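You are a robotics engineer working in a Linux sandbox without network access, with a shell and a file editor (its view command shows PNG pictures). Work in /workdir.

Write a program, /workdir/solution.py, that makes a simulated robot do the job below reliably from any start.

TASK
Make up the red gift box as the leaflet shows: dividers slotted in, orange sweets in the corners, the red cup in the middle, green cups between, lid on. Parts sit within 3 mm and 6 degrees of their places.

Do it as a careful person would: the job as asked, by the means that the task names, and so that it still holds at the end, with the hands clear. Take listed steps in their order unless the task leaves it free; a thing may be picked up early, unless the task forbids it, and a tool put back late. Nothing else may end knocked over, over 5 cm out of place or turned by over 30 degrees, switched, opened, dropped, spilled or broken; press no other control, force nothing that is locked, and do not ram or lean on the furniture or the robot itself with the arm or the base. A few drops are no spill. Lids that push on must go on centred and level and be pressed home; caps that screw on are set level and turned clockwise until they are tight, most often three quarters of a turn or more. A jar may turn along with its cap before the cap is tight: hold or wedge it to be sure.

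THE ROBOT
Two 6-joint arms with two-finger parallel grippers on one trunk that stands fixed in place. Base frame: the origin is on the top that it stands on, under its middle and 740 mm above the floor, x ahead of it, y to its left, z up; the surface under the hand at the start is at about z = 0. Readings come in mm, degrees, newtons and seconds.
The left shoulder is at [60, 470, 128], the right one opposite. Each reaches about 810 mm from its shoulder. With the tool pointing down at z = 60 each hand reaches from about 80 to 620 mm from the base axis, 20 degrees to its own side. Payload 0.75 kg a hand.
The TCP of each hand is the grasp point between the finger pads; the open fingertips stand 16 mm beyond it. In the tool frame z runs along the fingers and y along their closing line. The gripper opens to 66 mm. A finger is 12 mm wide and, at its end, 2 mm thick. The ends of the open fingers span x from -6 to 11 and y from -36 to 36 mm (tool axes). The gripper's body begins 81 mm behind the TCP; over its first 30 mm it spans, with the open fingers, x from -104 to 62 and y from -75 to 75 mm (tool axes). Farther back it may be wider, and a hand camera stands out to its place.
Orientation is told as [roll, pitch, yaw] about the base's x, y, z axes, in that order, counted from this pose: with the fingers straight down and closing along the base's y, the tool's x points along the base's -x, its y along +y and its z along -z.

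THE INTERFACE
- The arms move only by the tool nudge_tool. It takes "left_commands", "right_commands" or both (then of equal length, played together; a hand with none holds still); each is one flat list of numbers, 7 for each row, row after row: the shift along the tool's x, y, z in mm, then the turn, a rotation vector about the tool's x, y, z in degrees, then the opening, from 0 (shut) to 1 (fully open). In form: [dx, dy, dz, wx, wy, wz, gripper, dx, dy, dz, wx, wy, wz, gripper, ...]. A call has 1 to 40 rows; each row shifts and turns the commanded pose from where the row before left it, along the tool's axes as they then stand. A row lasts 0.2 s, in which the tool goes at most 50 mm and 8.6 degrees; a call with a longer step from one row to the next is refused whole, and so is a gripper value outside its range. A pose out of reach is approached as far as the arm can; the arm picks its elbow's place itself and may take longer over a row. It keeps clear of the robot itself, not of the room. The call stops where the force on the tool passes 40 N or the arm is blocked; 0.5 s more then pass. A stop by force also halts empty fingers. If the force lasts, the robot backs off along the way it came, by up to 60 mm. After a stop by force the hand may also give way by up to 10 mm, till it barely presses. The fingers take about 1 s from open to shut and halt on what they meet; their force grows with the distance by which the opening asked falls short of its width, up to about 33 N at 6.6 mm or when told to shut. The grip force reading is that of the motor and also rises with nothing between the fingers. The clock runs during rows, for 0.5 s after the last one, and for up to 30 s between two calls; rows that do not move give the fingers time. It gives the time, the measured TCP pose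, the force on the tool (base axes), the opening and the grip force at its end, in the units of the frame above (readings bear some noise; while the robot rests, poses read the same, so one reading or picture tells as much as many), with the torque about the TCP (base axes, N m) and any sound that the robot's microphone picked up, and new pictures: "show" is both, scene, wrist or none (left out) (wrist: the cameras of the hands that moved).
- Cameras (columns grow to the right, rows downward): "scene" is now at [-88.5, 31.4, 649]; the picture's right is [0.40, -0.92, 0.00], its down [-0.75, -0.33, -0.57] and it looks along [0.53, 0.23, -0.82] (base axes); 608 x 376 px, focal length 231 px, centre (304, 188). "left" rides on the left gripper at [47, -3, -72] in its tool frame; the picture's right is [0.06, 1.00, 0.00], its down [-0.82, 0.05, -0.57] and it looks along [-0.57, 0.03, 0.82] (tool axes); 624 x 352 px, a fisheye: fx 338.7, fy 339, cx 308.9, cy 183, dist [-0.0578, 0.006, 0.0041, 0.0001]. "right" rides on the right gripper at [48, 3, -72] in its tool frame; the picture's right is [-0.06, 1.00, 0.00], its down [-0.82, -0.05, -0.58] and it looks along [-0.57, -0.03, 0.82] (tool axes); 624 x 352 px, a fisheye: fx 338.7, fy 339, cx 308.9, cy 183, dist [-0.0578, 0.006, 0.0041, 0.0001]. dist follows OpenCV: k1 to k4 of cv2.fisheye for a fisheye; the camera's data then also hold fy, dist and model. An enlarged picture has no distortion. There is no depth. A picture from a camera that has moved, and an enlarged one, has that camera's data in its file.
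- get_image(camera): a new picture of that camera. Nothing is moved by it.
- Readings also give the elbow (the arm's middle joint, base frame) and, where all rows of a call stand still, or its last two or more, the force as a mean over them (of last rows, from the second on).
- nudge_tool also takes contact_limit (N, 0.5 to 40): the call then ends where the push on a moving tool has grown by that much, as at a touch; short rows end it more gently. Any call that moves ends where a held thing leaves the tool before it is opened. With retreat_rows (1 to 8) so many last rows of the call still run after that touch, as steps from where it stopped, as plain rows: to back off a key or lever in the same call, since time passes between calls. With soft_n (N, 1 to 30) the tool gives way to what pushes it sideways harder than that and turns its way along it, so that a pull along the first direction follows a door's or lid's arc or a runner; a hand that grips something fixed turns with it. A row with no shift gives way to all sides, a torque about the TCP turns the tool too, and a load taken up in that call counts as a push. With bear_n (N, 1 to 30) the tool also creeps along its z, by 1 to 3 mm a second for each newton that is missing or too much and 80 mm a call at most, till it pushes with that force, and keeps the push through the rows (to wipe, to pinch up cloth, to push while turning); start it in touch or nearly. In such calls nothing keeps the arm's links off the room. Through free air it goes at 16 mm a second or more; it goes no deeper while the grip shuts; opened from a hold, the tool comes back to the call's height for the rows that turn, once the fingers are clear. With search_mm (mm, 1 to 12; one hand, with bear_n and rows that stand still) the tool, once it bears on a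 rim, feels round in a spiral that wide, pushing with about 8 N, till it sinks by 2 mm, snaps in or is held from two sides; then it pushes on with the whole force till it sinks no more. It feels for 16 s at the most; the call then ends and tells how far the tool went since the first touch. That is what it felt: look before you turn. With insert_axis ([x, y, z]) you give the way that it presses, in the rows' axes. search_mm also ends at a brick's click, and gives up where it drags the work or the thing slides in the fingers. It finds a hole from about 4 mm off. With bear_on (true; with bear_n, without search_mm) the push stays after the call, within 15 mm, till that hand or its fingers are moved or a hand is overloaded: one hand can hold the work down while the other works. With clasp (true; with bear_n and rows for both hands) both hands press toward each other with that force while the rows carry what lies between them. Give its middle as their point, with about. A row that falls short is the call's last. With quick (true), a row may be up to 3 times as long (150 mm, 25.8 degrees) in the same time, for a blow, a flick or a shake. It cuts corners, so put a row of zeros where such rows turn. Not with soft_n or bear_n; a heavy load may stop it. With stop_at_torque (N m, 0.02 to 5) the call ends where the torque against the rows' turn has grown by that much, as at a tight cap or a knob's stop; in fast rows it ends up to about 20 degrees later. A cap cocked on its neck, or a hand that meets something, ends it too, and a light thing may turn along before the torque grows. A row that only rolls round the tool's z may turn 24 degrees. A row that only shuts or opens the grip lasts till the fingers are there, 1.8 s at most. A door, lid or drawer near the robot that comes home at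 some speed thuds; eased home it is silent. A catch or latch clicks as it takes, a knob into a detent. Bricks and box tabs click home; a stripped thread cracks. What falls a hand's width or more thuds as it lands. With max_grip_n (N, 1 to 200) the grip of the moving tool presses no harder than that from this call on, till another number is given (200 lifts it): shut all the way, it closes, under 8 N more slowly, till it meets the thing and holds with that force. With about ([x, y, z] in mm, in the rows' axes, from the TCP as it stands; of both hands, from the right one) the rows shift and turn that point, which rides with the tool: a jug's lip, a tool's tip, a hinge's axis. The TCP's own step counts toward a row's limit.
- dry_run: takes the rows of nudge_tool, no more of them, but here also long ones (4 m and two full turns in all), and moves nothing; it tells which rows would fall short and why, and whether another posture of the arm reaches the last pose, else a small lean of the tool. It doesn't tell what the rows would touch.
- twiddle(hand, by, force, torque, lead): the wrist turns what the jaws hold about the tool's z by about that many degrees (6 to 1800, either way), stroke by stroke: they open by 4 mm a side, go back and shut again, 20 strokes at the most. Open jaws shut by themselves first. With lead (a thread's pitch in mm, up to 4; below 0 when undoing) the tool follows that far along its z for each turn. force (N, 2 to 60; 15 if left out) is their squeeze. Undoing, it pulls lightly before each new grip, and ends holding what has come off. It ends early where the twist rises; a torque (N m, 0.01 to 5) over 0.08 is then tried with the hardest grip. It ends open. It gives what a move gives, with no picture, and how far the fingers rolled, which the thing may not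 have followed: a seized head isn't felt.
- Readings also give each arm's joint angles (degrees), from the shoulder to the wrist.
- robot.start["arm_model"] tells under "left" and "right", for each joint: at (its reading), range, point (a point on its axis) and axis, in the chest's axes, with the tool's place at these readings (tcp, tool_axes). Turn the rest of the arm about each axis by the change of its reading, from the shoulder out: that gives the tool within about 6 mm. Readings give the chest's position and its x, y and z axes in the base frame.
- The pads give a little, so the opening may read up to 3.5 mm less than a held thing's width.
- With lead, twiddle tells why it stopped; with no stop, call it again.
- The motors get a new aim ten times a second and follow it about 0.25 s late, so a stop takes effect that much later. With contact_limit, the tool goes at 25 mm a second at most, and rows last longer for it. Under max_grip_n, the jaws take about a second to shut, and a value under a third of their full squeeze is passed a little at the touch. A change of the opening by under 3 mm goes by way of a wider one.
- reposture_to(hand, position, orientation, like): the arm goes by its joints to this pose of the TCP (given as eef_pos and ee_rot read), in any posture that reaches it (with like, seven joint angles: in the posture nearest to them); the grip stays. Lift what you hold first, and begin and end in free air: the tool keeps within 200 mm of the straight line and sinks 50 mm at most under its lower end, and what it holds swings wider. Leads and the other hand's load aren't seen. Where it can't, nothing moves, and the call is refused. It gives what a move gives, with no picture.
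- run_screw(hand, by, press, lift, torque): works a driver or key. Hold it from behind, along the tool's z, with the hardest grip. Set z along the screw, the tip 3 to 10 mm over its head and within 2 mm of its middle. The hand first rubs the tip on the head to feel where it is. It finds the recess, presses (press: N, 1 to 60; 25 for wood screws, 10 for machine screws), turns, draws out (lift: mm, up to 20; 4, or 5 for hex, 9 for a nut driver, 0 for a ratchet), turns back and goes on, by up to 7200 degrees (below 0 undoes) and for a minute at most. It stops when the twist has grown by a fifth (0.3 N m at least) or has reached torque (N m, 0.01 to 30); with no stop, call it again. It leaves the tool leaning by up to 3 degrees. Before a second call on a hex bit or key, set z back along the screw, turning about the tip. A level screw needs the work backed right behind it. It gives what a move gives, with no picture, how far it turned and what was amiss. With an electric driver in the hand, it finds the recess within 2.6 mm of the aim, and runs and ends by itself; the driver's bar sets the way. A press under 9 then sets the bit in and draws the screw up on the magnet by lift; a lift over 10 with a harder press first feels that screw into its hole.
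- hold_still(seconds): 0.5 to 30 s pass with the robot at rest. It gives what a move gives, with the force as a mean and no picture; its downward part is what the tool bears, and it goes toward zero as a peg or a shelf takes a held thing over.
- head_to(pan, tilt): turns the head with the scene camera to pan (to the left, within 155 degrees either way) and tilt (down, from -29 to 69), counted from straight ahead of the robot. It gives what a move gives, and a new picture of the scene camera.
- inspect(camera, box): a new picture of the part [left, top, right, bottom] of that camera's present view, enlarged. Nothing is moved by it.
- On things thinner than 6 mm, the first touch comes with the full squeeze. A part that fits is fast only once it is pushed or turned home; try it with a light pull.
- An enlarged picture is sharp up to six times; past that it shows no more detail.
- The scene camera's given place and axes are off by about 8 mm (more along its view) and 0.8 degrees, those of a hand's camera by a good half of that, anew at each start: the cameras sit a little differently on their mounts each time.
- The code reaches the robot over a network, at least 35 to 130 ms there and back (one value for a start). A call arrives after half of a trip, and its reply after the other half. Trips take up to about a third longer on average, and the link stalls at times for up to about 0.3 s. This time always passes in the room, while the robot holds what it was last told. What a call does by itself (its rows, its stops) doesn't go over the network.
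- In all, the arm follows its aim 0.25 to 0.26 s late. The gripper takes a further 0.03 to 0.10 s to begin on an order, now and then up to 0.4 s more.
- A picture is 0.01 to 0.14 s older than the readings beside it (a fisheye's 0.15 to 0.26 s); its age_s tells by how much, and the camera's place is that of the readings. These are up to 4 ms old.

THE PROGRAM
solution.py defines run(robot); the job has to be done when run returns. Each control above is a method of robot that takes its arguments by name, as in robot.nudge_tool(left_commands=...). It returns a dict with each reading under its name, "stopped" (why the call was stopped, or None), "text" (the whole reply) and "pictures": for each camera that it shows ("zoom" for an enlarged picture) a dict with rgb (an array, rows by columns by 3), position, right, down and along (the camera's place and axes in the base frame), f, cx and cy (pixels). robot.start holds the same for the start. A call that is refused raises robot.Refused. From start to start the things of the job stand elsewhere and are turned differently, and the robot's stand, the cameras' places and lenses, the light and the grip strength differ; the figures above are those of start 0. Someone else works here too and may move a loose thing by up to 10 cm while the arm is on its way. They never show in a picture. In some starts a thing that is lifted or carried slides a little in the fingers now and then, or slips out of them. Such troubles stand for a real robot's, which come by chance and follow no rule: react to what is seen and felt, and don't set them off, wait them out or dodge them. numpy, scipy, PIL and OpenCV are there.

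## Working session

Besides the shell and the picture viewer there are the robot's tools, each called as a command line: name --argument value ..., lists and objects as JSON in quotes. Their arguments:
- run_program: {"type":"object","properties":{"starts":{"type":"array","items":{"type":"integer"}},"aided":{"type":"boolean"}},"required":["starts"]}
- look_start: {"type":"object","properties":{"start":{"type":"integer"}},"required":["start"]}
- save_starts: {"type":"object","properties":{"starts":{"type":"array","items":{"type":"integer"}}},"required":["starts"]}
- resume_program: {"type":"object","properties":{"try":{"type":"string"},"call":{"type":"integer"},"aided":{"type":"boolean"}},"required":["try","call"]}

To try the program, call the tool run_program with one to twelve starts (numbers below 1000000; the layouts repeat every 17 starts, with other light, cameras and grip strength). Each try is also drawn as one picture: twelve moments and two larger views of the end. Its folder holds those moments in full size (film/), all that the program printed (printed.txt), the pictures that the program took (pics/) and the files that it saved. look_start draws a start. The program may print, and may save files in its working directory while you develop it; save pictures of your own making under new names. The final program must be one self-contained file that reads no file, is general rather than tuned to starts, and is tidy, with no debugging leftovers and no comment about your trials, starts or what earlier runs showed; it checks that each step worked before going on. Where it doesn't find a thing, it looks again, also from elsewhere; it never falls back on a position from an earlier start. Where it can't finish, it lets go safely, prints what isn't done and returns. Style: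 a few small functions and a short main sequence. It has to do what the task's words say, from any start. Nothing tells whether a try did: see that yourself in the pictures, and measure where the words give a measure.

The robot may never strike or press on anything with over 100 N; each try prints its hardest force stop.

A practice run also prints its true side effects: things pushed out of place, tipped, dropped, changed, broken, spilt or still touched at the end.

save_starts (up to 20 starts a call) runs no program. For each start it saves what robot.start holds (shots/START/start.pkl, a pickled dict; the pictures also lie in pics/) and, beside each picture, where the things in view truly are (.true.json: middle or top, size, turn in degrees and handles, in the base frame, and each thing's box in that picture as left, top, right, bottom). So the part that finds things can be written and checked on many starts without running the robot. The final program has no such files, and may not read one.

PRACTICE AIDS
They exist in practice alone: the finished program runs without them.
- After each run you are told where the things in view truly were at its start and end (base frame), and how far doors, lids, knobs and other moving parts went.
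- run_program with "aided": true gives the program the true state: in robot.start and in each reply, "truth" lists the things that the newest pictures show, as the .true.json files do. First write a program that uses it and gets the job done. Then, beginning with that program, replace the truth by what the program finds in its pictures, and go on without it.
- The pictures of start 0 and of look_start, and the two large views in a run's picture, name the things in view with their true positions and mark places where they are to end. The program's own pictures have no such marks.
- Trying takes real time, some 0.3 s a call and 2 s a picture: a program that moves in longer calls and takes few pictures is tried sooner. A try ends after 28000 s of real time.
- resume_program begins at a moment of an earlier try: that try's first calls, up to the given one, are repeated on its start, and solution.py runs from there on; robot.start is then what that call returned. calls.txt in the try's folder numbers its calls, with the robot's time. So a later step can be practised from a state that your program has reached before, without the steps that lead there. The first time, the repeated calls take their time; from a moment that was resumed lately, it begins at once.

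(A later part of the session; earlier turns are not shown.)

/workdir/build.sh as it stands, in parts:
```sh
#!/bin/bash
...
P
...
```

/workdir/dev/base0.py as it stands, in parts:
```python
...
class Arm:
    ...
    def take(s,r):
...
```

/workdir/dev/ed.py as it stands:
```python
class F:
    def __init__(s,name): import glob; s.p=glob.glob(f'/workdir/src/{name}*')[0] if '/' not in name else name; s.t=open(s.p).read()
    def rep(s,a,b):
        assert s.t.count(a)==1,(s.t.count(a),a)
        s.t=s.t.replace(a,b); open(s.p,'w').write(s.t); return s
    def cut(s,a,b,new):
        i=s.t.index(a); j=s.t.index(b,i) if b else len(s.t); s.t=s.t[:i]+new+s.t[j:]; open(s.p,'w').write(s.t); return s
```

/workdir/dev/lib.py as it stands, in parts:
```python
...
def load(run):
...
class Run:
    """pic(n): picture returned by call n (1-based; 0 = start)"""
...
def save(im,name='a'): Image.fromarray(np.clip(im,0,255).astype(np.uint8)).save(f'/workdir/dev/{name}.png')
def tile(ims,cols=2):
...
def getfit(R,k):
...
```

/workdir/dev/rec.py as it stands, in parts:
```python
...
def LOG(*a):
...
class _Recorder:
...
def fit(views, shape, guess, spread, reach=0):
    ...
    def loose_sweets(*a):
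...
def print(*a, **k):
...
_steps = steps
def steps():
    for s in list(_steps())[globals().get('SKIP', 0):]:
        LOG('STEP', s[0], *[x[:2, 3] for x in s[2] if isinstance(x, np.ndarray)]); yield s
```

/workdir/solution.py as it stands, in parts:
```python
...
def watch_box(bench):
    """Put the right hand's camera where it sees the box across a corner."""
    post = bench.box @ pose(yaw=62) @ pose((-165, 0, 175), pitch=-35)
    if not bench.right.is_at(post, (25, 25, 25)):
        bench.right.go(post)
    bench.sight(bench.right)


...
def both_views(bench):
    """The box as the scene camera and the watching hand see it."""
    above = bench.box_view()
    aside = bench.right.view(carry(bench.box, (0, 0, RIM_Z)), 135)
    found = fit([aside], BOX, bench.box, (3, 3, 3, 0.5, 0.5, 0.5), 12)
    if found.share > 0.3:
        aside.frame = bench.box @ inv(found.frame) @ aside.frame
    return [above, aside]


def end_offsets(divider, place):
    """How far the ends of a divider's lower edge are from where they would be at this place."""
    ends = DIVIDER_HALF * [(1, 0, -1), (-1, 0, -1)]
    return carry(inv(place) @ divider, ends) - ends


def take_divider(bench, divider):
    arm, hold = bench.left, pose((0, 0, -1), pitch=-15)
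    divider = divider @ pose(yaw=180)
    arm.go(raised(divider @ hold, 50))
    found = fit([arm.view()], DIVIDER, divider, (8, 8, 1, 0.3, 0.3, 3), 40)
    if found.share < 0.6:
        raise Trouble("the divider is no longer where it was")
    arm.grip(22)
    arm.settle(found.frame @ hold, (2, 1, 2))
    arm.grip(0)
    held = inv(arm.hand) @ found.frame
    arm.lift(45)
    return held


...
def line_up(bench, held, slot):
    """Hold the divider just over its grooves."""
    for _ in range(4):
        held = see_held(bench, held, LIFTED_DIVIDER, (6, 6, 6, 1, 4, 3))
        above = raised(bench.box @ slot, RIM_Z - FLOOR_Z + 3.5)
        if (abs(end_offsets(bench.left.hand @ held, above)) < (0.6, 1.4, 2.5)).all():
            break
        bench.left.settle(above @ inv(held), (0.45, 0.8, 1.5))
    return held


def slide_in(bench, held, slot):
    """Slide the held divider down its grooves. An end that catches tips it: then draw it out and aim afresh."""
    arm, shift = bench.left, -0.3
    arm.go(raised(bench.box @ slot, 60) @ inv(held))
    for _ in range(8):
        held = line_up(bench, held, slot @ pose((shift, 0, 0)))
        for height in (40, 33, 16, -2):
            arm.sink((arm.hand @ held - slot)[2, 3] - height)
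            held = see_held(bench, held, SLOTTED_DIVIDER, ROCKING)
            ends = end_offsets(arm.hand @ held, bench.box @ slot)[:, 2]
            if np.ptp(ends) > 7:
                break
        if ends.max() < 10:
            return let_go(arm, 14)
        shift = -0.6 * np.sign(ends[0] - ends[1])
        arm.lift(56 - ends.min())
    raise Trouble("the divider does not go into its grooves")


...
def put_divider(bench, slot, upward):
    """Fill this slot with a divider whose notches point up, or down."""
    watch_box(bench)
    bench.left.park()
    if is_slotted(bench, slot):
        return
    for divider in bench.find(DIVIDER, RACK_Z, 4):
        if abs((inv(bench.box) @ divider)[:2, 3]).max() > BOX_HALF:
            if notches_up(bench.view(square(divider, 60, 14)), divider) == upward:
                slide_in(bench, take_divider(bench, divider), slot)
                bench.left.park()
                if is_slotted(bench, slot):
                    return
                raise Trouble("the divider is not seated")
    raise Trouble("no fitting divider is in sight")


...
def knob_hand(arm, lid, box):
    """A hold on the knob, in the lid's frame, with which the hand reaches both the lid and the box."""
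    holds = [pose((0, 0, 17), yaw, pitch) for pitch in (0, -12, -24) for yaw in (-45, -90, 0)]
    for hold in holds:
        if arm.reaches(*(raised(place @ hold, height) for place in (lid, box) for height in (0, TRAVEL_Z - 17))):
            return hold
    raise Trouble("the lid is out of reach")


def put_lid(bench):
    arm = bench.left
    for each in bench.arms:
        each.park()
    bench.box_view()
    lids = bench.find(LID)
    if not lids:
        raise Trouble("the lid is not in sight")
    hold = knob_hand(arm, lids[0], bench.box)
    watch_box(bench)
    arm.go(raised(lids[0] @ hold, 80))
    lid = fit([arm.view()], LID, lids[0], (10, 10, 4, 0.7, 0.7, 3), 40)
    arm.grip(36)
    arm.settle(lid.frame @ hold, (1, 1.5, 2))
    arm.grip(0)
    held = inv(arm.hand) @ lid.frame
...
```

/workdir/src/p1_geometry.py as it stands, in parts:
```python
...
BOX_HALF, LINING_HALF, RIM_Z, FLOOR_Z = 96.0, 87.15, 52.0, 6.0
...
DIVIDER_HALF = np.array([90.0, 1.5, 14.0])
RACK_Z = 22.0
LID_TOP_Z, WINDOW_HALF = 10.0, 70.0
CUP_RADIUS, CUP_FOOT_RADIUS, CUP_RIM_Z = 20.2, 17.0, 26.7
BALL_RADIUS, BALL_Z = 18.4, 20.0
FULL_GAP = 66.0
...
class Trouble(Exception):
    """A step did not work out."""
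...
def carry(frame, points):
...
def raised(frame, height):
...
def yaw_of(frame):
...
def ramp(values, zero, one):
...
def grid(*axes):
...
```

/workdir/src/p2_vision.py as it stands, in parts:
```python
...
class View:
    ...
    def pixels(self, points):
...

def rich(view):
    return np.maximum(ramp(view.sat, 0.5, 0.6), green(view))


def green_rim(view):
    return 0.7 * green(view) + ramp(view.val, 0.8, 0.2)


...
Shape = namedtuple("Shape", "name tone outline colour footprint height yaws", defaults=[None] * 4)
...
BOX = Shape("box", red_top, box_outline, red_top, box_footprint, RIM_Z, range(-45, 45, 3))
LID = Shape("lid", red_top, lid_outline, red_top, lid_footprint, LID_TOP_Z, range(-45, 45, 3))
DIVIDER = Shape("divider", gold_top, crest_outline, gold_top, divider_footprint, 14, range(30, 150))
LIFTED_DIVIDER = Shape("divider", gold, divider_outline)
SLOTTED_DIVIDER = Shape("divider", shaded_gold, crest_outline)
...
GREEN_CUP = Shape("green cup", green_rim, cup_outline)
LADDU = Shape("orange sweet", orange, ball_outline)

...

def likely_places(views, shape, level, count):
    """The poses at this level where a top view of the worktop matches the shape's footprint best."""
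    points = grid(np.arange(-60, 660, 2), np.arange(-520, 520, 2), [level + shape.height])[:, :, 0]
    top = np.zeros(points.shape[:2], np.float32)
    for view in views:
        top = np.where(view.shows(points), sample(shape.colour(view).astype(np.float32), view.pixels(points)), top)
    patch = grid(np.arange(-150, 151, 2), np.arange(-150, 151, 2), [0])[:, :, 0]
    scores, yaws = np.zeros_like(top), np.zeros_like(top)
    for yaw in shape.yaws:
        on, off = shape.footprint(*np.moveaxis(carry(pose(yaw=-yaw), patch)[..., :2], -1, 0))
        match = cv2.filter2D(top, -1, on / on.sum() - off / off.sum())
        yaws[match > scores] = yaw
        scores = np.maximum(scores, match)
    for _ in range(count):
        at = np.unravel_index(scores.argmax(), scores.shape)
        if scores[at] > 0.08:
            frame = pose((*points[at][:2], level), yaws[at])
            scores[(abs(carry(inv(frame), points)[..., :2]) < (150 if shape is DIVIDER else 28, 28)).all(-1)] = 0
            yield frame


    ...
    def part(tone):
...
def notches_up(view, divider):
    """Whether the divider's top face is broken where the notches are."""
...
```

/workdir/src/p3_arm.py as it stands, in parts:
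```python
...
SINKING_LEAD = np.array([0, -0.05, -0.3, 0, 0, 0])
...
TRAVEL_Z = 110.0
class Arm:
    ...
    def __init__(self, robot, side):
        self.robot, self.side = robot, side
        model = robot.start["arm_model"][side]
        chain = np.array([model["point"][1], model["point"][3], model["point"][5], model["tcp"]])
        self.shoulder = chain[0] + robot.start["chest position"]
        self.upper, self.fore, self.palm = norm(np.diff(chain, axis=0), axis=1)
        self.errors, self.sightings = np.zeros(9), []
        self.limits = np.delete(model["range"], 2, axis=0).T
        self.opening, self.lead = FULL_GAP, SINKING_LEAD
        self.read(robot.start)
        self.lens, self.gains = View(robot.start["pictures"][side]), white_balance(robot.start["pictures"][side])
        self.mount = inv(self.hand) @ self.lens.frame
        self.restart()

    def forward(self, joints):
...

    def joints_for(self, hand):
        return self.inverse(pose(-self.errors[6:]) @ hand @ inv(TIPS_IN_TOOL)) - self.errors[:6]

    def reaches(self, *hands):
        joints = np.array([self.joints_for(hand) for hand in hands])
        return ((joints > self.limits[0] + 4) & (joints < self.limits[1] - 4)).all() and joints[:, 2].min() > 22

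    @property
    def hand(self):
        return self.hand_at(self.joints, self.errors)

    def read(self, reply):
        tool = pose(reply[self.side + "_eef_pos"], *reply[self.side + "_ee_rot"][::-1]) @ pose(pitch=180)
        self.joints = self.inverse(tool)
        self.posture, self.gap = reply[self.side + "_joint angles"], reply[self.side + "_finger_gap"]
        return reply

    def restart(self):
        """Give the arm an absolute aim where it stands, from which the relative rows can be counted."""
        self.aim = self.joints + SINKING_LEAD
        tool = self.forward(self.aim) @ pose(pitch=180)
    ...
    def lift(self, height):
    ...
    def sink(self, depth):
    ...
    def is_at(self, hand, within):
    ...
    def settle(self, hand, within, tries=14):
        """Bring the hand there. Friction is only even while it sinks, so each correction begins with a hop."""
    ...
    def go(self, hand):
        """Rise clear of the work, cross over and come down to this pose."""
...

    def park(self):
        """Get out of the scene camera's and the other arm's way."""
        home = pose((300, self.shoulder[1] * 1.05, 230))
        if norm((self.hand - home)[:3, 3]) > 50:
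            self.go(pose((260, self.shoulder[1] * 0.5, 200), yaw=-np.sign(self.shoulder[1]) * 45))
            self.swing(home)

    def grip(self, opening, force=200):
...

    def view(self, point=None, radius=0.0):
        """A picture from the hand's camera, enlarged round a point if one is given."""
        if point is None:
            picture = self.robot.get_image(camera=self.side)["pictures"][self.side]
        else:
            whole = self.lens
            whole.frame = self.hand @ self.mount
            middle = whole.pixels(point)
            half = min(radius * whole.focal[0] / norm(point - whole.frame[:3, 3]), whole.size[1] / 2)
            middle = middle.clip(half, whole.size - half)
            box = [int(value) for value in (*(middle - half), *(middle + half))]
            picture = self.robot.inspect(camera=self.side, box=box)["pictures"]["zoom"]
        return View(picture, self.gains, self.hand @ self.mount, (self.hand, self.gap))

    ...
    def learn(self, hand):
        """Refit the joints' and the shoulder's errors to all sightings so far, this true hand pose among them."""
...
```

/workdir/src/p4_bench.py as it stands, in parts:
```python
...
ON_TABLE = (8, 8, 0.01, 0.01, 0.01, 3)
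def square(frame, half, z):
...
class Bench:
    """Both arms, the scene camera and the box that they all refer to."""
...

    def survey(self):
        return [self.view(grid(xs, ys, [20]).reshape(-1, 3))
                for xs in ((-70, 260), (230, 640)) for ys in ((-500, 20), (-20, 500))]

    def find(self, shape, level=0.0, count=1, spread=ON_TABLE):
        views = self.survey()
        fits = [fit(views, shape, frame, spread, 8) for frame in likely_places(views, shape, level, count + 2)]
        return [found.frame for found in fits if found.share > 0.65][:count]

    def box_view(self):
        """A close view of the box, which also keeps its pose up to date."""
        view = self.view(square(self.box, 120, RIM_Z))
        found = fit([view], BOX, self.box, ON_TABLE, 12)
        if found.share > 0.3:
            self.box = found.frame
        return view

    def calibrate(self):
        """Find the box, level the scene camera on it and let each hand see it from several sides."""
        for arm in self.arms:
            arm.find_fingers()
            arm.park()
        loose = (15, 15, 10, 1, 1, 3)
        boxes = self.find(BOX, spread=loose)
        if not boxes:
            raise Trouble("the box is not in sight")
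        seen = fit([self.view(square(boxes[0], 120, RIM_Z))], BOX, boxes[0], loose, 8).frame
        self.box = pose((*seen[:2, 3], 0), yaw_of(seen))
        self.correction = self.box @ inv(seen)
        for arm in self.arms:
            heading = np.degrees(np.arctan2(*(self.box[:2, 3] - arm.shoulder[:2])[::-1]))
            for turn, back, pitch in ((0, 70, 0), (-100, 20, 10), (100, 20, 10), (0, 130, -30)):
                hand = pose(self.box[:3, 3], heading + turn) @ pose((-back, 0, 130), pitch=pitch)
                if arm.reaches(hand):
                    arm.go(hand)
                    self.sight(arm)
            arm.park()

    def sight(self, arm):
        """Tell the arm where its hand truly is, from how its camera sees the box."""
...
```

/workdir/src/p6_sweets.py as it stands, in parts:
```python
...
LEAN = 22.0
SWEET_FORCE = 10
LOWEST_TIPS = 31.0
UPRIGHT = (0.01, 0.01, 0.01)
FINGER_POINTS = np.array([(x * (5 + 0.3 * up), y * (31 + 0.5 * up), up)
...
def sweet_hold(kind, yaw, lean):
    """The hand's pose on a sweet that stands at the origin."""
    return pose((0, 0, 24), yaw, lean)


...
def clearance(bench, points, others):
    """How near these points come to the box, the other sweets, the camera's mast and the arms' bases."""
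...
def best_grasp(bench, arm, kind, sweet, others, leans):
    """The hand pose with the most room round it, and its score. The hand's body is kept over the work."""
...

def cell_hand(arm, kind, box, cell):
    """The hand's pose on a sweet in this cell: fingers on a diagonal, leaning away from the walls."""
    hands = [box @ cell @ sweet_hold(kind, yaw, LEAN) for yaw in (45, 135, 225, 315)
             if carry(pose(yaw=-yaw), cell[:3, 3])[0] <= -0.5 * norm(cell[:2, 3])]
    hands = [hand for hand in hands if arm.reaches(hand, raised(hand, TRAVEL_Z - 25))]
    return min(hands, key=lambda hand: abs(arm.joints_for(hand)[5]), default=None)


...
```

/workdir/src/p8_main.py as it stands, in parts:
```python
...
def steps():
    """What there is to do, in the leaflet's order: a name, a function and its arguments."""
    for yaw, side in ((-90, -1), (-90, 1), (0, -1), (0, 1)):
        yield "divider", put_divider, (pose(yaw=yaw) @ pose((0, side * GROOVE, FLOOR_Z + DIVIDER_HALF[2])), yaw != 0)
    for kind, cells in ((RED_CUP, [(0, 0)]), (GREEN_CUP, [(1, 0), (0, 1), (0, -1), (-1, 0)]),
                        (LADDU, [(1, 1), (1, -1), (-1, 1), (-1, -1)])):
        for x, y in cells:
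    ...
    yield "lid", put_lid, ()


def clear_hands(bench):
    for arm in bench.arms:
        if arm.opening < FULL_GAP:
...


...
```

```bash
cd /workdir && cat > dev/t15.py <<'E'
exec(open('/workdir/dev/lib.py').read())
ims=[]
for run in sorted(glob.glob('/workdir/runs/018*')):
    R=Run(os.path.basename(run)); fs=pickle.load(open(R.dir+'/fits.pkl','rb'))
    ks=[k for k,f in enumerate(fs) if f[0]=='LADDU' and f[5][0][3] is not None]
    for k in ks[::max(1,len(ks)//7)][:8]:
        vs,sh,g,sp,re,F=getfit(R,k); v=vs[0]; u=v.pixels(carry(F,(0,0,20)))
        ims.append(cv2.getRectSubPix(v.rgb,(170,170),tuple(map(float,u))))
save(tile(ims,8))
E
python3 dev/t15.py
```

```text
(no output)
```

View /workdir/dev/a.png

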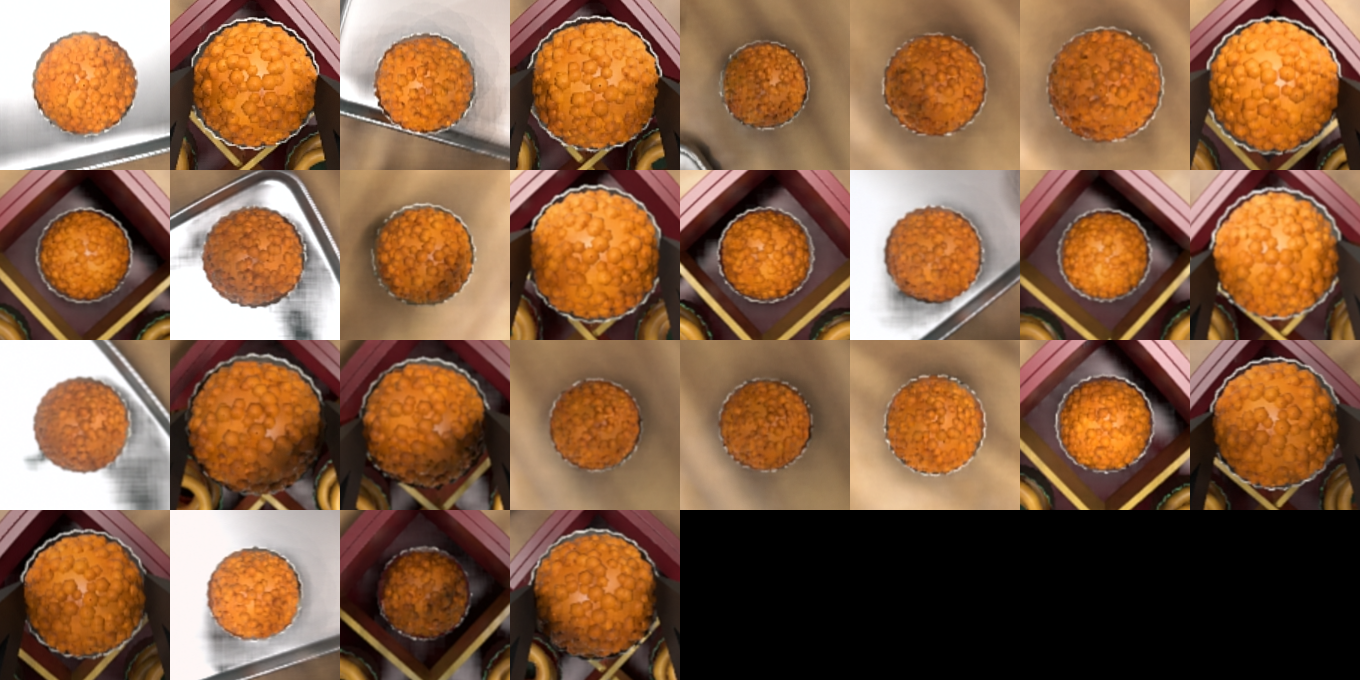

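```bash
cd /workdir && cat > dev/t16.py <<'E'
exec(open('/workdir/dev/lib.py').read())
BALL_RADIUS=18.8
def t1(v): return ramp(abs(v.hue-22),20,12)*ramp(v.sat,0.25,0.8)
def t2(v): return ramp(abs(v.hue-22),20,12)*ramp(v.sat,0.25,0.8)*ramp(v.val,0.05,0.25)
def t3(v): return ramp(abs(v.hue-22),20,12)*(v.sat*v.val)**.5*1.6
for run in sorted(glob.glob('/workdir/runs/018*')):
    R=Run(os.path.basename(run)); fs=pickle.load(open(R.dir+'/fits.pkl','rb')); print(run[-8:])
    for k,f in enumerate(fs):
      if f[0]=='LADDU' and f[5][0][3] is not None:
        vs,sh,g,sp,re,F=getfit(R,k); T=R.calls[f[5][0][0]-1][2]['truth']
        ts=[t for t in T if t['name']=='orange laddu']
        if not ts: continue
        t=min(ts,key=lambda t:norm(t['centre']-F[:3,3])); sp=(10,10,10,*UPRIGHT)
        o=[fit(vs,sh._replace(tone=tn),g,sp,re) for tn in (orange,t1,t2,t3)]
        print(' ',k,R.calls[f[5][0][0]-1][1]['camera'][0],int(t['centre'][2]-19),*['| %.2f %+.1f'%(x.share,x.frame[2,3]-t['centre'][2]+19) for x in o])
E
python3 dev/t16.py
```

```text
_start17
  338 l 4 | 0.83 -0.8 | 0.90 +4.1 | 0.90 +4.1 | 0.90 +4.3
  340 l 63 | 0.82 +0.5 | 0.98 +3.2 | 0.96 +3.2 | 0.77 +1.3
  346 r 0 | 0.85 -3.4 | 0.92 -0.8 | 0.92 -0.8 | 0.78 -4.3
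_start19
  305 l 0 | 0.98 +2.4 | 0.95 +3.0 | 0.95 +3.0 | 0.70 +2.0
  312 l 0 | 0.93 +4.1 | 0.95 +4.6 | 0.95 +4.6 | 0.58 +3.4
  314 l 59 | 0.71 -0.3 | 0.96 +2.3 | 0.96 +2.3 | 0.79 +1.8
  316 l 6 | 0.88 +2.0 | 1.00 +3.8 | 1.00 +3.8 | 0.98 +3.6
  322 r 4 | 0.47 -10.6 | 0.85 +3.2 | 0.85 +3.2 | 1.00 +4.2
  328 l 0 | 0.92 +2.5 | 0.95 +5.1 | 0.95 +5.1 | 0.67 +2.7
  330 l 55 | 0.87 -0.6 | 0.98 +1.6 | 0.98 +1.6 | 0.87 +1.2
  332 l 6 | 0.93 +1.5 | 0.98 +3.0 | 0.98 +3.0 | 0.90 +7.6
  337 r 0 | 0.80 -0.7 | 0.95 +1.2 | 0.95 +1.2 | 0.72 -0.8
  342 r 0 | 0.88 -0.4 | 0.92 +1.0 | 0.92 +1.0 | 0.78 -0.3
  347 r 0 | 0.88 -0.3 | 0.95 +0.9 | 0.95 +0.9 | 0.73 -0.8
_start29
  305 r 4 | 0.82 -1.6 | 1.00 +4.1 | 1.00 +4.1 | 1.00 +4.8
  307 r 60 | 0.85 -1.4 | 0.98 +1.2 | 0.98 +1.2 | 0.87 +0.6
  309 r 6 | 0.95 +0.6 | 1.00 +2.1 | 1.00 +2.1 | 0.88 +6.3
  315 r 4 | 0.75 -3.8 | 0.92 +3.3 | 0.92 +3.3 | 0.95 +4.1
  317 r 61 | 0.88 -1.4 | 0.92 +1.3 | 0.92 +1.3 | 0.83 +1.3
  319 r 6 | 0.92 +1.3 | 1.00 +2.2 | 1.00 +2.2 | 1.00 +2.2
  324 r 4 | 0.70 -19.1 | 0.98 +3.3 | 0.98 +3.3 | 0.97 +4.6
  329 r 4 | 0.70 -18.0 | 0.98 +3.1 | 0.98 +3.1 | 1.00 +4.5
  331 r 67 | 0.65 -3.1 | 0.44 -0.9 | 0.69 -2.4 | 0.64 -1.2
  333 r 6 | 0.45 -11.0 | 0.97 +1.7 | 0.98 +1.8 | 0.70 +6.8
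  335 r 48 | 0.67 -2.5 | 0.58 -1.6 | 0.61 -1.2 | 0.62 -1.4
  337 r 6 | 0.65 -5.2 | 0.97 +1.7 | 0.97 +1.8 | 0.80 +7.2
  341 r 0 | 0.93 +0.4 | 0.98 +1.4 | 0.98 +1.4 | 0.70 +1.0
  345 r 0 | 0.92 +0.5 | 0.98 +1.8 | 0.98 +1.8 | 0.67 +0.4
  349 r 0 | 0.92 +0.1 | 0.93 +1.1 | 0.93 +1.1 | 0.78 -0.4
_start30
  315 l 0 | 0.88 +1.1 | 0.98 +1.6 | 0.98 +1.6 | 0.88 +0.9
  317 l 46 | 0.89 -0.4 | 0.61 +6.6 | 0.61 +6.8 | 0.74 +3.9
  319 l 6 | 0.87 -0.4 | 1.00 +3.2 | 1.00 +3.2 | 0.77 +8.0
  325 r 4 | 0.77 -9.6 | 0.83 -2.3 | 0.83 -2.3 | 0.97 -0.1
  327 r 66 | 0.72 -6.0 | 0.91 -3.0 | 0.89 -3.1 | 0.89 -5.6
  329 r 6 | 0.88 -6.7 | 1.00 -1.6 | 1.00 -1.6 | 0.82 +3.7
  331 r 46 | 0.76 -6.6 | 0.96 -3.1 | 0.94 -3.2 | 0.87 -5.7
  333 r 6 | 0.87 -6.7 | 1.00 -1.6 | 1.00 -1.6 | 0.83 +3.8
  338 r 4 | 0.87 -8.0 | 0.95 -1.2 | 0.95 -1.2 | 0.98 -0.5
  340 r 65 | 0.62 -7.9 | 0.71 -3.7 | 0.73 -5.2 | 0.64 -5.1
  342 r 6 | 0.60 -14.3 | 0.98 -4.6 | 0.93 -4.5 | 0.68 -1.4
  346 r 4 | 0.73 -10.6 | 0.93 -0.1 | 0.93 -0.1 | 1.00 +1.6
  348 r 68 | 0.57 -7.7 | 0.70 -4.8 | 0.70 -4.8 | 0.67 -4.8
  350 r 6 | 0.78 -9.4 | 0.90 -3.4 | 0.93 -3.3 | 0.78 +4.1
```

```bash
cd /workdir && cat > /tmp/e.py <<'E'
exec(open('/workdir/dev/ed.py').read())
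F('p1').rep("BALL_RADIUS, BALL_Z = 18.4, 20.0","BALL_RADIUS, BALL_Z = 19.2, 20.0").rep("LID_TOP_Z, WINDOW_HALF = 10.0, 70.0","LID_TOP_Z, LID_RIB, WINDOW_HALF = 10.0, 5.0, 70.0")
F('p2').rep('''def green_rim(view):''','''def orange_rim(view):
    return ramp(abs(view.hue - 22), 20, 12) * ramp(view.sat, 0.25, 0.8) * ramp(view.val, 0.05, 0.25)


def green_rim(view):''').rep('LADDU = Shape("orange sweet", orange, ball_outline)','LADDU = Shape("orange sweet", orange_rim, ball_outline)').rep('''def rich(view):''','''def fried(view):
    return ramp(abs(view.hue - 28), 19, 15) * ramp(view.sat, 0.35, 0.45) * ramp(view.val, 0.12, 0.2)


def rich(view):''').rep('''share)

def likely''','''share)


def likely''')
f=F('p3')
f.rep("        self.opening, self.lead = FULL_GAP, SINKING_LEAD\n","        self.opening, self.lead = FULL_GAP, SINKING_LEAD\n        self.held = self.taken_at = None\n")
f.rep('''    def read(self, reply):''','''    @property
    def load(self):
        """The pose of the thing in the fingers."""
        return self.hand @ self.held

    def read(self, reply):''')
f.rep('''                self.restart()
                raise Trouble(f"the {self.side} arm stopped: {reply['stopped']}")''','''                if "left the tool" in reply["stopped"]:
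                    self.held = None
                self.restart()
                raise Trouble(reply["stopped"])''')
f.rep('''    def view(self, point=None''','''    def take(self, thing, widths, force=200):
        """Shut the fingers on the thing at this pose, and tell whether they halt between these widths."""
        self.grip(0, force)
        if widths[0] < self.gap < widths[1]:
            self.held, self.taken_at = inv(self.hand) @ thing, self.hand
        return self.held is not None

    def let_go(self, margin=12):
        """Open by this much, draw back and open fully."""
        self.held = None
        self.grip(min(self.gap + margin, FULL_GAP))
        self.lift(50)
        self.grip(FULL_GAP)

    def view(self, point=None''')
f=F('p4')
f.rep('''    def survey(self):''','''    def park(self):
        for arm in self.arms:
            if arm.held is None and arm.opening < FULL_GAP:
                arm.let_go(5)
            arm.park()

    def survey(self):''')
f.rep('''    def find(self, shape, level=0.0, count=1, spread=ON_TABLE):''','''    def find(self, shape, level=0.0, count=1, spread=ON_TABLE, share=0.65):''').rep("if found.share > 0.65][:count]","if found.share > share][:count]")
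f.cut('''        view = self.view(square(self.box, 120, RIM_Z))
        found = fit([view], BOX, self.box, ON_TABLE, 12)''','    def calibrate','''        for _ in range(2):
            view = self.view(square(self.box, 120, RIM_Z))
            found = fit([view], BOX, self.box, ON_TABLE, 12)
            if found.share > 0.3:
                self.box = found.frame
                return view
            for moved in self.find(BOX, share=0.3):
                self.box = moved @ pose(yaw=90 * round((yaw_of(self.box) - yaw_of(moved)) / 90))
        raise Trouble("the box is not in sight")

''')
E
python3 /tmp/e.py
cat > src/p5_dividers.py <<'E'


# ---------------------------------------------------------------- dividers

ROCKING = (0.05, 0.05, 5, 0.01, 4, 0.02)


def watch_box(bench):
    """Put the right hand's camera where it sees the box across a corner."""
    bench.left.park()
    bench.box_view()
    post = bench.box @ pose(yaw=62) @ pose((-165, 0, 175), pitch=-35)
    if not bench.right.is_at(post, (25, 25, 25)):
        bench.right.go(post)
    bench.sight(bench.right)


def both_views(bench):
    """The box as the scene camera and the watching hand see it."""
    above = bench.box_view()
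    aside = bench.right.view(carry(bench.box, (0, 0, RIM_Z)), 135)
    found = fit([aside], BOX, bench.box, (3, 3, 3, 0.5, 0.5, 0.5), 12)
    if found.share > 0.3:
        aside.frame = bench.box @ inv(found.frame) @ aside.frame
    return [above, aside]


def end_offsets(divider, place):
    """How far the ends of a divider's lower edge are from where they would be at this place."""
    ends = DIVIDER_HALF * [(1, 0, -1), (-1, 0, -1)]
    return carry(inv(place) @ divider, ends) - ends


def find_divider(bench, upward):
    for divider in bench.find(DIVIDER, RACK_Z, 4):
        if abs((inv(bench.box) @ divider)[:2, 3]).max() > BOX_HALF:
            if notches_up(bench.view(square(divider, 60, 14)), divider) == upward:
                return divider @ pose(yaw=180)
    raise Trouble("no fitting divider is in sight")


def take_divider(arm, divider):
    hold = pose((0, 0, -1), pitch=-15)
    arm.go(raised(divider @ hold, 50))
    found = fit([arm.view()], DIVIDER, divider, (8, 8, 1, 0.3, 0.3, 3), 40)
    if found.share < 0.6:
        raise Trouble("the divider is no longer where it was")
    arm.grip(22)
    arm.settle(found.frame @ hold, (2, 1, 2))
    if not arm.take(found.frame, (1, 6)):
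        raise Trouble("the fingers missed the divider")
    arm.lift(45)


def see_held(bench, shape, spread):
    """See where the divider is in the fingers, in which it may have rocked."""
    arm, views = bench.left, both_views(bench)
    found = max((fit(views, shape, arm.load @ pose(pitch=rock), spread, 12) for rock in (0, -5, 5, -10, 10)),
                key=lambda result: result.share)
    if found.share < 0.25:
        raise Trouble("the divider is not where the fingers should hold it")
    arm.held = inv(arm.hand) @ found.frame


def line_up(bench, slot):
    """Hold the divider just over its grooves."""
    arm = bench.left
    for _ in range(4):
        see_held(bench, LIFTED_DIVIDER, (6, 6, 6, 1, 4, 3))
        above = raised(bench.box @ slot, RIM_Z - FLOOR_Z + 3.5)
        if (abs(end_offsets(arm.load, above)) < (0.6, 1.4, 2.5)).all():
            return
        arm.settle(above @ inv(arm.held), (0.45, 0.8, 1.5))


def slide_in(bench, slot):
    """Slide the held divider down its grooves. An end that catches tips it: then draw it out and aim afresh."""
    arm, shift = bench.left, -0.3
    arm.go(raised(bench.box @ slot, 60) @ inv(arm.held))
    for _ in range(6):
        line_up(bench, slot @ pose((shift, 0, 0)))
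        for height in (40, 33, 16, -2):
            arm.sink((arm.load - slot)[2, 3] - height)
            see_held(bench, SLOTTED_DIVIDER, ROCKING)
            ends = end_offsets(arm.load, bench.box @ slot)[:, 2]
            if np.ptp(ends) > 7:
                break
        if ends.max() < 10:
            return arm.let_go()
        shift = -0.6 * np.sign(ends[0] - ends[1])
        arm.lift(56 - ends.min())
    raise Trouble("the divider does not go into its grooves")


def is_slotted(bench, slot):
    watch_box(bench)
    found = fit(both_views(bench), SLOTTED_DIVIDER, bench.box @ slot, (0.05, 0.3, 3, 0.01, 1, 0.1), 8)
    return found.share > 0.4 and abs(end_offsets(found.frame, bench.box @ slot)).max() < 3


def put_divider(bench, slot, upward):
    """Fill this slot with a divider whose notches point up, or down."""
    if is_slotted(bench, slot):
        return
    if bench.left.held is None:
        take_divider(bench.left, find_divider(bench, upward))
    slide_in(bench, slot)
    if not is_slotted(bench, slot):
        raise Trouble("the divider is not seated")
E
cat > /tmp/e.py <<'E'
exec(open('/workdir/dev/ed.py').read())
f=F('p6')
f.rep("LOWEST_TIPS = 31.0\n","")
f.rep("return pose((0, 0, 24), yaw, lean)","return pose((0, 0, 20 if kind is LADDU else 23), yaw, lean)")
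f.cut("def cell_hand(",None,'''def cell_hold(arm, kind, box, cell):
    """The hand's pose on a sweet in this cell: fingers on a diagonal, leaning away from the walls."""
    holds = [sweet_hold(kind, yaw, LEAN) for yaw in (45, 135, 225, 315)
             if carry(pose(yaw=-yaw), cell[:3, 3])[0] <= -0.5 * norm(cell[:2, 3])]
    holds = [hold for hold in holds if arm.reaches(box @ cell @ hold, raised(box @ cell @ hold, TRAVEL_Z - 25))]
    return min(holds, key=lambda hold: abs(arm.joints_for(box @ cell @ hold)[5]), default=None)


def above_dividers(hand, box, opening):
    """The hand, raised so far that fingers which stand this far apart have room in a cell's corners."""
    return raised(hand, max(0, box[2, 3] + opening - 14.5 - hand[2, 3]))


def grip_sweet(arm, kind, sweet, hand, opening):
    """Grip the sweet, lower down if the fingers meet it above its widest part."""
    arm.grip(opening)
    arm.settle(raised(hand, 20), (1.5, 1.5, 4))
    for lower in (0, 4):
        arm.settle(raised(hand, -lower), (1.2, 1.5, 1.2))
        if arm.take(sweet, (34.9, 46), SWEET_FORCE):
            arm.held[1, 3] = 0
            return
        arm.grip(opening)
    raise Trouble(f"the fingers missed the {kind.name}")


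def take_sweet(arm, kind, sweet, hand):
    arm.go(raised(hand, 38))
    found = fit([arm.view()], kind, sweet, (10, 10, 4, *UPRIGHT), 50)
    if found.share < 0.55:
        raise Trouble(f"the {kind.name} is no longer where it was")
    grip_sweet(arm, kind, found.frame, found.frame @ inv(sweet) @ hand, 56)


def pass_on(bench, arm, kind, others):
    """Set the held sweet down on a free place between the robot and the box, within reach of both hands."""
    spots = grid(range(100, 200, 10), range(-40, 110, 10), [0]).reshape(-1, 3)
    spot = max(spots, key=lambda spot: min(clearance(bench, spot[None], others), 70) - 0.1 * abs(spot[1]))
    _, hand = best_grasp(bench, arm, kind, pose(spot), others, [np.degrees(np.arccos(min(1, arm.hand[2, 2])))])
    arm.go(raised(hand, 12 - (hand @ arm.held)[2, 3]))
    arm.sink(arm.load[2, 3] + 1)
    arm.let_go()


def fetch_sweet(bench, kind, cell):
    """Take the handiest sweet of this kind. A hand that cannot bring it to the cell passes it on."""
    sweets, options = loose_sweets(bench), []
    for sweet in (frame for its_kind, frame in sweets if its_kind is kind):
        others = [frame for _, frame in sweets if frame is not sweet]
        for arm in bench.arms:
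            if cell_hold(arm, kind, bench.box, cell) is not None:
                options.append((*best_grasp(bench, arm, kind, sweet, others, [LEAN]), arm, sweet, others, True))
            score, hand = best_grasp(bench, arm, kind, sweet, others, [0, LEAN])
            options.append((score - 6, hand, arm, sweet, others, False))
    if not any(option[1] is not None for option in options):
        raise Trouble(f"no {kind.name} is in sight and in reach")
    _, hand, arm, sweet, others, direct = max(options, key=lambda option: option[0])
    take_sweet(arm, kind, sweet, hand)
    if not direct:
        pass_on(bench, arm, kind, others)
        arm.park()


def see_cell(bench, arm, kind, sweet):
    """The poses of the box and of a sweet in or over it, both as this hand sees them."""
    view, hand = arm.view(), arm.hand
    box = fit([view], BOX, bench.box, (5, 5, 4, 0.7, 0.7, 1), 25)
    found = fit([view], kind, sweet, (4, 4, 3, *UPRIGHT), 25)
    if box.share < 0.4 or found.share < 0.3:
        raise Trouble(f"the {kind.name} and its cell are not both in sight")
    arm.learn(bench.box @ inv(box.frame) @ hand)
    return arm.hand @ inv(hand) @ box.frame, arm.hand @ inv(hand) @ found.frame


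def lower_sweet(bench, arm, kind, cell, hold):
    box, sweet = see_cell(bench, arm, kind, arm.load)
    hand = box @ cell @ hold
    hand[:3, 3] += (box @ cell - hand @ inv(arm.hand) @ sweet)[:3, 3]
    hand = above_dividers(hand, box, arm.gap + 5)
    arm.settle(raised(hand, 32), (1.5, 1.5, 3))
    arm.settle(hand, (0.8, 1, 1.5))
    arm.let_go(5)


def set_in_cell(bench, arm, kind, cell):
    """Set the sweet down in the middle of its cell, and take it up again for as long as it is off."""
    hold = cell_hold(arm, kind, bench.box, cell)
    arm.go(raised(bench.box @ cell @ hold, 58))
    for _ in range(5):
        if arm.held is not None:
            lower_sweet(bench, arm, kind, cell, hold)
        box, sweet = see_cell(bench, arm, kind, bench.box @ cell)
        off = (inv(box @ cell) @ sweet)[:2, 3]
        if norm(off) < 2:
            return
        sweet, opening = box @ cell @ pose((*off, 0)), 42 if kind is LADDU else 45
        grip_sweet(arm, kind, sweet, above_dividers(sweet @ hold, box, opening), opening)
        arm.lift(50)
    raise Trouble(f"the {kind.name} does not stay in the middle of its cell")


def is_filled(view, place):
    """Whether a sweet's top shows in the middle of this cell."""
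    return view.read(fried, carry(place, grid(range(-8, 9, 2), range(-8, 9, 2), [28]).reshape(-1, 3))).mean() > 0.5


def put_sweet(bench, kind, cell):
    bench.park()
    filled = is_filled(bench.box_view(), bench.box @ cell)
    arms = [arm for arm in bench.arms if cell_hold(arm, kind, bench.box, cell) is not None]
    for _ in range(4):
        for arm in arms:
            if filled or arm.held is not None:
                return set_in_cell(bench, arm, kind, cell)
        fetch_sweet(bench, kind, cell)
    raise Trouble(f"no hand can bring the {kind.name} to its cell")
''')
E
python3 /tmp/e.py
cat > src/p7_lid.py <<'E'


# ---------------------------------------------------------------- lid

def knob_hold(arm, lid, box):
    """A hold on the knob, in the lid's frame, with which the hand reaches both the lid and the box."""
    for hold in (pose((0, 0, 17), yaw, pitch) for pitch in (0, -12, -24) for yaw in (-45, -90, 0)):
        if arm.reaches(*(raised(place @ hold, height) for place in (lid, box) for height in (0, TRAVEL_Z - 17))):
            return hold
    raise Trouble("the lid is out of reach")


def take_lid(bench, lid):
    arm = bench.left
    hold = knob_hold(arm, lid, bench.box)
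    arm.go(raised(lid @ hold, 80))
    found = fit([arm.view()], LID, lid, (10, 10, 4, 0.7, 0.7, 3), 40)
    if found.share < 0.4:
        raise Trouble("the lid is no longer where it was")
    arm.grip(36)
    arm.settle(found.frame @ hold, (1, 1.5, 2))
    if not arm.take(found.frame, (8, 22)):
        raise Trouble("the fingers missed the knob")


def see_lid(bench, lid):
    views = [bench.view(square(bench.box, 120, RIM_Z)), bench.right.view(carry(bench.box, (0, 0, RIM_Z)), 135)]
    found = fit(views, LID, lid, (6, 6, 6, 3, 3, 3), 20)
    if found.share < 0.25:
        raise Trouble("the lid is not in sight over the box")
    return found.frame


def put_lid(bench):
    arm = bench.left
    bench.park()
    lids = bench.find(LID)
    if not lids:
        raise Trouble("the lid is not in sight")
    watch_box(bench)
    take_lid(bench, lids[0])
    arm.go(raised(bench.box, RIM_Z + 14) @ inv(arm.held))
    for _ in range(3):
        arm.held = inv(arm.hand) @ see_lid(bench, arm.load)
        arm.settle(raised(bench.box, RIM_Z + 4) @ inv(arm.held), (0.7, 0.7, 1.5))
    see_lid(bench, arm.load)
    arm.sink(12)
    see_lid(bench, arm.load)
    arm.let_go(19)
    arm.park()
    see_lid(bench, raised(bench.box, RIM_Z - LID_RIB))
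E
cat > /tmp/e.py <<'E'
exec(open('/workdir/dev/ed.py').read())
F('p8').cut("def clear_hands",None,'''def attempt(bench, name, step, arguments):
    """Try a step until it works, clearing the view between the tries."""
    for _ in range(5):
        try:
            for arm in bench.arms:
                if arm.held is None and arm.opening < FULL_GAP:
                    arm.let_go(5)
            step(bench, *arguments)
            return True
        except (Trouble, bench.robot.Refused) as trouble:
            print(f"{name}: {trouble}")
    return False


def clear_hands(bench):
    """Put back whatever is still held and withdraw."""
    for arm in bench.arms:
        if arm.held is not None:
            arm.go(raised(arm.taken_at, 30))
            arm.settle(arm.taken_at, (1, 1, 2))
            arm.let_go()
    bench.park()


def run(robot):
    bench = Bench(robot)
    to_do = list(steps())
    while to_do and attempt(bench, *to_do[0]):
        del to_do[0]
    attempt(bench, "hands", clear_hands, ())
    if to_do:
        print("Not done:", ", ".join(name for name, _, _ in to_do))
''').rep('''a function and its arguments."""
''','''a function and its arguments."""
    yield "finding the box", Bench.calibrate, ()
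''')
F('p4').rep('''            if arm.held is None and arm.opening < FULL_GAP:
                arm.let_go(5)
''','')
F('/workdir/dev/rec.py').rep("for s in list(_steps())[globals().get('SKIP', 0):]:\n        LOG('STEP', s[0], *[x[:2, 3] for x in s[2] if isinstance(x, np.ndarray)]); yield s","L = list(_steps()); return L[:1] + L[1 + globals().get('SKIP', 0):]\n_attempt = attempt\ndef attempt(b, *s):\n    LOG('STEP', s[0], *[x[:2, 3] for x in s[2] if isinstance(x, np.ndarray)]); return _attempt(b, *s)")
E
python3 /tmp/e.py; ./build.sh dev/rec.py
grep -h "grip left [0-9]\.\|grip left -" runs/01[5-8]*/log.txt | awk '{print $NF}' | sort -n | uniq -c | tr '\n' ' '
cat > dev/t17.py <<'E'
exec(open('/workdir/dev/lib.py').read())
# is_filled and survey laddu shares on recorded pictures
for run in sorted(glob.glob('/workdir/runs/018*')):
    R=Run(os.path.basename(run)); fs=pickle.load(open(R.dir+'/fits.pkl','rb')); print(run[-8:]); sh=[]
    for k,f in enumerate(fs):
        if f[0]=='BOX' and f[5][0][3] is None and k+1<len(fs) and fs[k+1][0] in('LADDU','GREEN_CUP','RED_CUP'):
            v=getfit(R,k)[0][0]
            if k%3==0: print('  ',*['%.2f'%v.read(fried, carry(f[4]@pose((x*59,y*59,6)), grid(range(-8, 9, 2), range(-8, 9, 2), [28]).reshape(-1, 3))).mean() for x,y in [(0,0),(1,0),(0,1),(0,-1),(-1,0),(1,1),(1,-1),(-1,1),(-1,-1)]])
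        if f[0]=='LADDU' and f[5][0][3] is None and len(sh)<12:
            vs,s,g,sp,re,F=getfit(R,k); sh.append('%d,%d:%.2f'%(*F[:2,3],fit(vs,s,g,sp,re).share))
    print(*sorted(sh))
E
python3 dev/t17.py
```

```text
built 1172 lines
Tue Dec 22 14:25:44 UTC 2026
      1 1.8       1 1.9       6 2.0       5 2.1       7 2.2       1 2.3 _start17
   0.90 0.00 0.09 0.00 0.00 0.00 0.00 0.00 0.00
   0.90 1.00 0.09 0.00 0.00 0.00 0.00 0.00 0.00
   0.90 1.00 0.98 0.00 0.00 0.00 0.00 0.00 0.00
   0.90 1.00 0.99 1.00 0.00 0.00 0.00 0.00 0.00
   0.90 1.00 0.98 1.00 0.00 0.00 0.00 0.00 0.00
195,-234:0.83 195,-234:0.83 195,-235:0.82 278,-203:0.75 278,-203:0.75 278,-203:0.77 279,-89:0.73 279,-89:0.77 279,-89:0.78 408,-42:0.72 408,-42:0.73 408,-42:0.75
_start19
   0.00 0.00 0.00 0.00 0.00 0.00 0.00 0.00 0.00
   0.86 0.71 0.96 0.93 0.00 0.00 0.00 0.00 0.00
   0.86 0.72 0.96 0.93 0.98 0.00 0.00 0.00 0.00
   0.86 0.70 0.95 0.93 0.99 1.00 1.00 0.00 0.00
123,-141:0.90 123,-141:0.92 123,-141:0.92 154,-294:0.82 154,-294:0.82 154,-294:0.82 259,-253:0.70 259,-253:0.72 259,-253:0.72 425,-110:0.70 425,-110:0.72 425,-110:0.73
_start29
   0.88 0.89 0.96 0.98 0.97 1.00 1.00 1.00 0.00
134,-307:0.83 134,-307:0.83 134,-307:0.83 230,-170:0.88 230,-170:0.88 230,-170:0.88 242,-252:0.80 242,-252:0.80 242,-252:0.83 306,-171:0.73 306,-171:0.73 306,-171:0.75
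_start30
   0.92 0.00 0.03 0.11 0.00 0.00 0.00 0.00 0.00
   0.91 0.93 0.95 1.00 0.96 0.00 0.00 0.00 0.00
   0.93 0.85 0.88 1.00 0.94 1.00 1.00 1.00 0.99
245,-296:0.78 245,-296:0.78 245,-296:0.82 305,-153:0.80 305,-153:0.82 305,-153:0.83 307,-232:0.73 307,-232:0.73 307,-232:0.75 96,-93:0.92 96,-93:0.93 96,-93:0.97
```

run_program --starts '[26,29,30,19]' --aided true

```text
start 26: the program ran to its end; ended at 791 s after 610 calls; force stops 0; side effects: none; picture: runs/019_start26/film.png
truly, at the start (base frame, mm): 
truly, at the end (base frame, mm): red gift box middle [262.0, 6.0, 26.0], turned -95.0 degrees; gold divider middle [291.0, 3.0, 20.0], turned -95.0 degrees; gold divider middle [232.0, 8.0, 20.0], turned -95.0 degrees; gold divider middle [264.0, 35.0, 20.0], turned -5.0 degrees; gold divider middle [259.0, -24.0, 20.0], turned -5.0 degrees; orange laddu middle [326.0, 60.0, 25.0], turned -158.0 degrees; orange laddu middle [198.0, -49.0, 25.0], turned -12.0 degrees; orange laddu middle [208.0, 69.0, 25.0], turned 87.0 degrees; orange laddu middle [316.0, -59.0, 25.0], turned 110.0 degrees; cup of fried rings middle [322.0, 1.0, 22.0], turned -20.0 degrees; cup of fried rings middle [257.0, -53.0, 22.0], turned -86.0 degrees; cup of fried rings middle [204.0, 10.0, 22.0], turned -45.0 degrees; cup of fried rings middle [268.0, 65.0, 22.0], turned -137.0 degrees; cup of fried coils middle [262.0, 8.0, 22.0], turned 79.0 degrees; window lid middle [262.0, 6.0, 63.0], turned -94.0 degrees; brass barrel middle [335.0, -465.0, 57.0], turned -90.0 degrees

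start 29: the program ran to its end; ended at 890 s after 679 calls; force stops 0; side effects: none; picture: runs/019_start29/film.png
truly, at the start (base frame, mm): 
truly, at the end (base frame, mm): red gift box middle [315.0, 8.0, 26.0], turned 94.0 degrees; gold divider middle [344.0, 10.0, 20.0], turned -86.0 degrees; gold divider middle [285.0, 6.0, 20.0], turned -86.0 degrees; gold divider middle [313.0, 37.0, 20.0], turned 4.0 degrees; gold divider middle [316.0, -21.0, 20.0], turned 4.0 degrees; orange laddu middle [371.0, 71.0, 25.0], turned 76.0 degrees; orange laddu middle [251.0, 62.0, 25.0], turned 46.0 degrees; orange laddu middle [261.0, -54.0, 25.0], turned -55.0 degrees; orange laddu middle [376.0, -47.0, 25.0], turned -59.0 degrees; cup of fried rings middle [319.0, -51.0, 22.0], turned 51.0 degrees; cup of fried rings middle [374.0, 13.0, 22.0], turned -92.0 degrees; cup of fried rings middle [255.0, 5.0, 22.0], turned 142.0 degrees; cup of fried rings middle [311.0, 67.0, 22.0], turned 175.0 degrees; cup of fried coils middle [314.0, 8.0, 22.0], turned 65.0 degrees; window lid middle [314.0, 8.0, 63.0], turned -86.0 degrees; brass barrel middle [335.0, -465.0, 57.0], turned -90.0 degrees

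start 30: the program ran to its end; ended at 807 s after 583 calls; force stops 0; side effects: none; picture: runs/019_start30/film.png
truly, at the start (base frame, mm): 
truly, at the end (base frame, mm): red gift box middle [341.0, 5.0, 26.0], turned -82.0 degrees; gold divider middle [370.0, 8.0, 20.0], turned -82.0 degrees; gold divider middle [311.0, 0.0, 20.0], turned -82.0 degrees; gold divider middle [337.0, 34.0, 20.0], turned 8.0 degrees; gold divider middle [344.0, -25.0, 20.0], turned 7.0 degrees; orange laddu middle [274.0, 55.0, 25.0], turned 145.0 degrees; orange laddu middle [408.0, -46.0, 25.0], turned 170.0 degrees; orange laddu middle [291.0, -62.0, 25.0], turned 161.0 degrees; orange laddu middle [389.0, 71.0, 25.0], turned -13.0 degrees; cup of fried rings middle [349.0, -54.0, 22.0], turned 44.0 degrees; cup of fried rings middle [282.0, -4.0, 22.0], turned -58.0 degrees; cup of fried rings middle [399.0, 13.0, 22.0], turned 18.0 degrees; cup of fried rings middle [334.0, 63.0, 22.0], turned -157.0 degrees; cup of fried coils middle [342.0, 5.0, 22.0], turned 40.0 degrees; window lid middle [339.0, 4.0, 63.0], turned -82.0 degrees; brass barrel middle [335.0, -465.0, 57.0], turned -90.0 degrees

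start 19: the program ran to its end; ended at 1070 s after 776 calls; force stops 0; side effects: none; picture: runs/019_start19/film.png
truly, at the start (base frame, mm): red gift box middle [305.0, 61.0, 26.0], turned -94.0 degrees; gold divider middle [275.0, 295.0, 22.0], turned -96.0 degrees; gold divider middle [311.0, 292.0, 22.0], turned -96.0 degrees; gold divider middle [347.0, 288.0, 22.0], turned -96.0 degrees; gold divider middle [383.0, 284.0, 22.0], turned -96.0 degrees; orange laddu middle [129.0, -140.0, 19.0], turned -68.0 degrees; orange laddu middle [159.0, -293.0, 19.0], turned 19.0 degrees; orange laddu middle [262.0, -252.0, 23.0], turned 179.0 degrees; orange laddu middle [427.0, -111.0, 23.0], turned 133.0 degrees; cup of fried rings middle [99.0, -45.0, 16.0], turned 172.0 degrees; cup of fried rings middle [466.0, -378.0, 16.0], turned -9.0 degrees; cup of fried rings middle [407.0, -274.0, 20.0], turned 168.0 degrees; cup of fried rings middle [327.0, -231.0, 20.0], turned -118.0 degrees; cup of fried coils middle [404.0, -197.0, 20.0], turned 28.0 degrees; window lid middle [539.0, 267.0, 17.0], turned -90.0 degrees; square steel tray middle [342.0, -185.0, 6.0], turned -95.0 degrees
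truly, at the end (base frame, mm): red gift box middle [305.0, 63.0, 26.0], turned -93.0 degrees; gold divider middle [334.0, 61.0, 20.0], turned -93.0 degrees; gold divider middle [275.0, 65.0, 20.0], turned -93.0 degrees; gold divider middle [307.0, 92.0, 20.0], turned -3.0 degrees; gold divider middle [303.0, 33.0, 20.0], turned -3.0 degrees; orange laddu middle [369.0, 117.0, 25.0], turned 117.0 degrees; orange laddu middle [250.0, 126.0, 25.0], turned -18.0 degrees; orange laddu middle [361.0, 1.0, 25.0], turned -20.0 degrees; orange laddu middle [243.0, 9.0, 25.0], turned 119.0 degrees; cup of fried rings middle [308.0, 122.0, 22.0], turned 4.0 degrees; cup of fried rings middle [247.0, 67.0, 22.0], turned -177.0 degrees; cup of fried rings middle [302.0, 4.0, 22.0], turned 180.0 degrees; cup of fried rings middle [364.0, 58.0, 22.0], turned 43.0 degrees; cup of fried coils middle [305.0, 63.0, 22.0], turned -126.0 degrees; window lid middle [305.0, 63.0, 63.0], turned -93.0 degrees; brass barrel middle [335.0, -415.0, 57.0], turned -90.0 degrees
```

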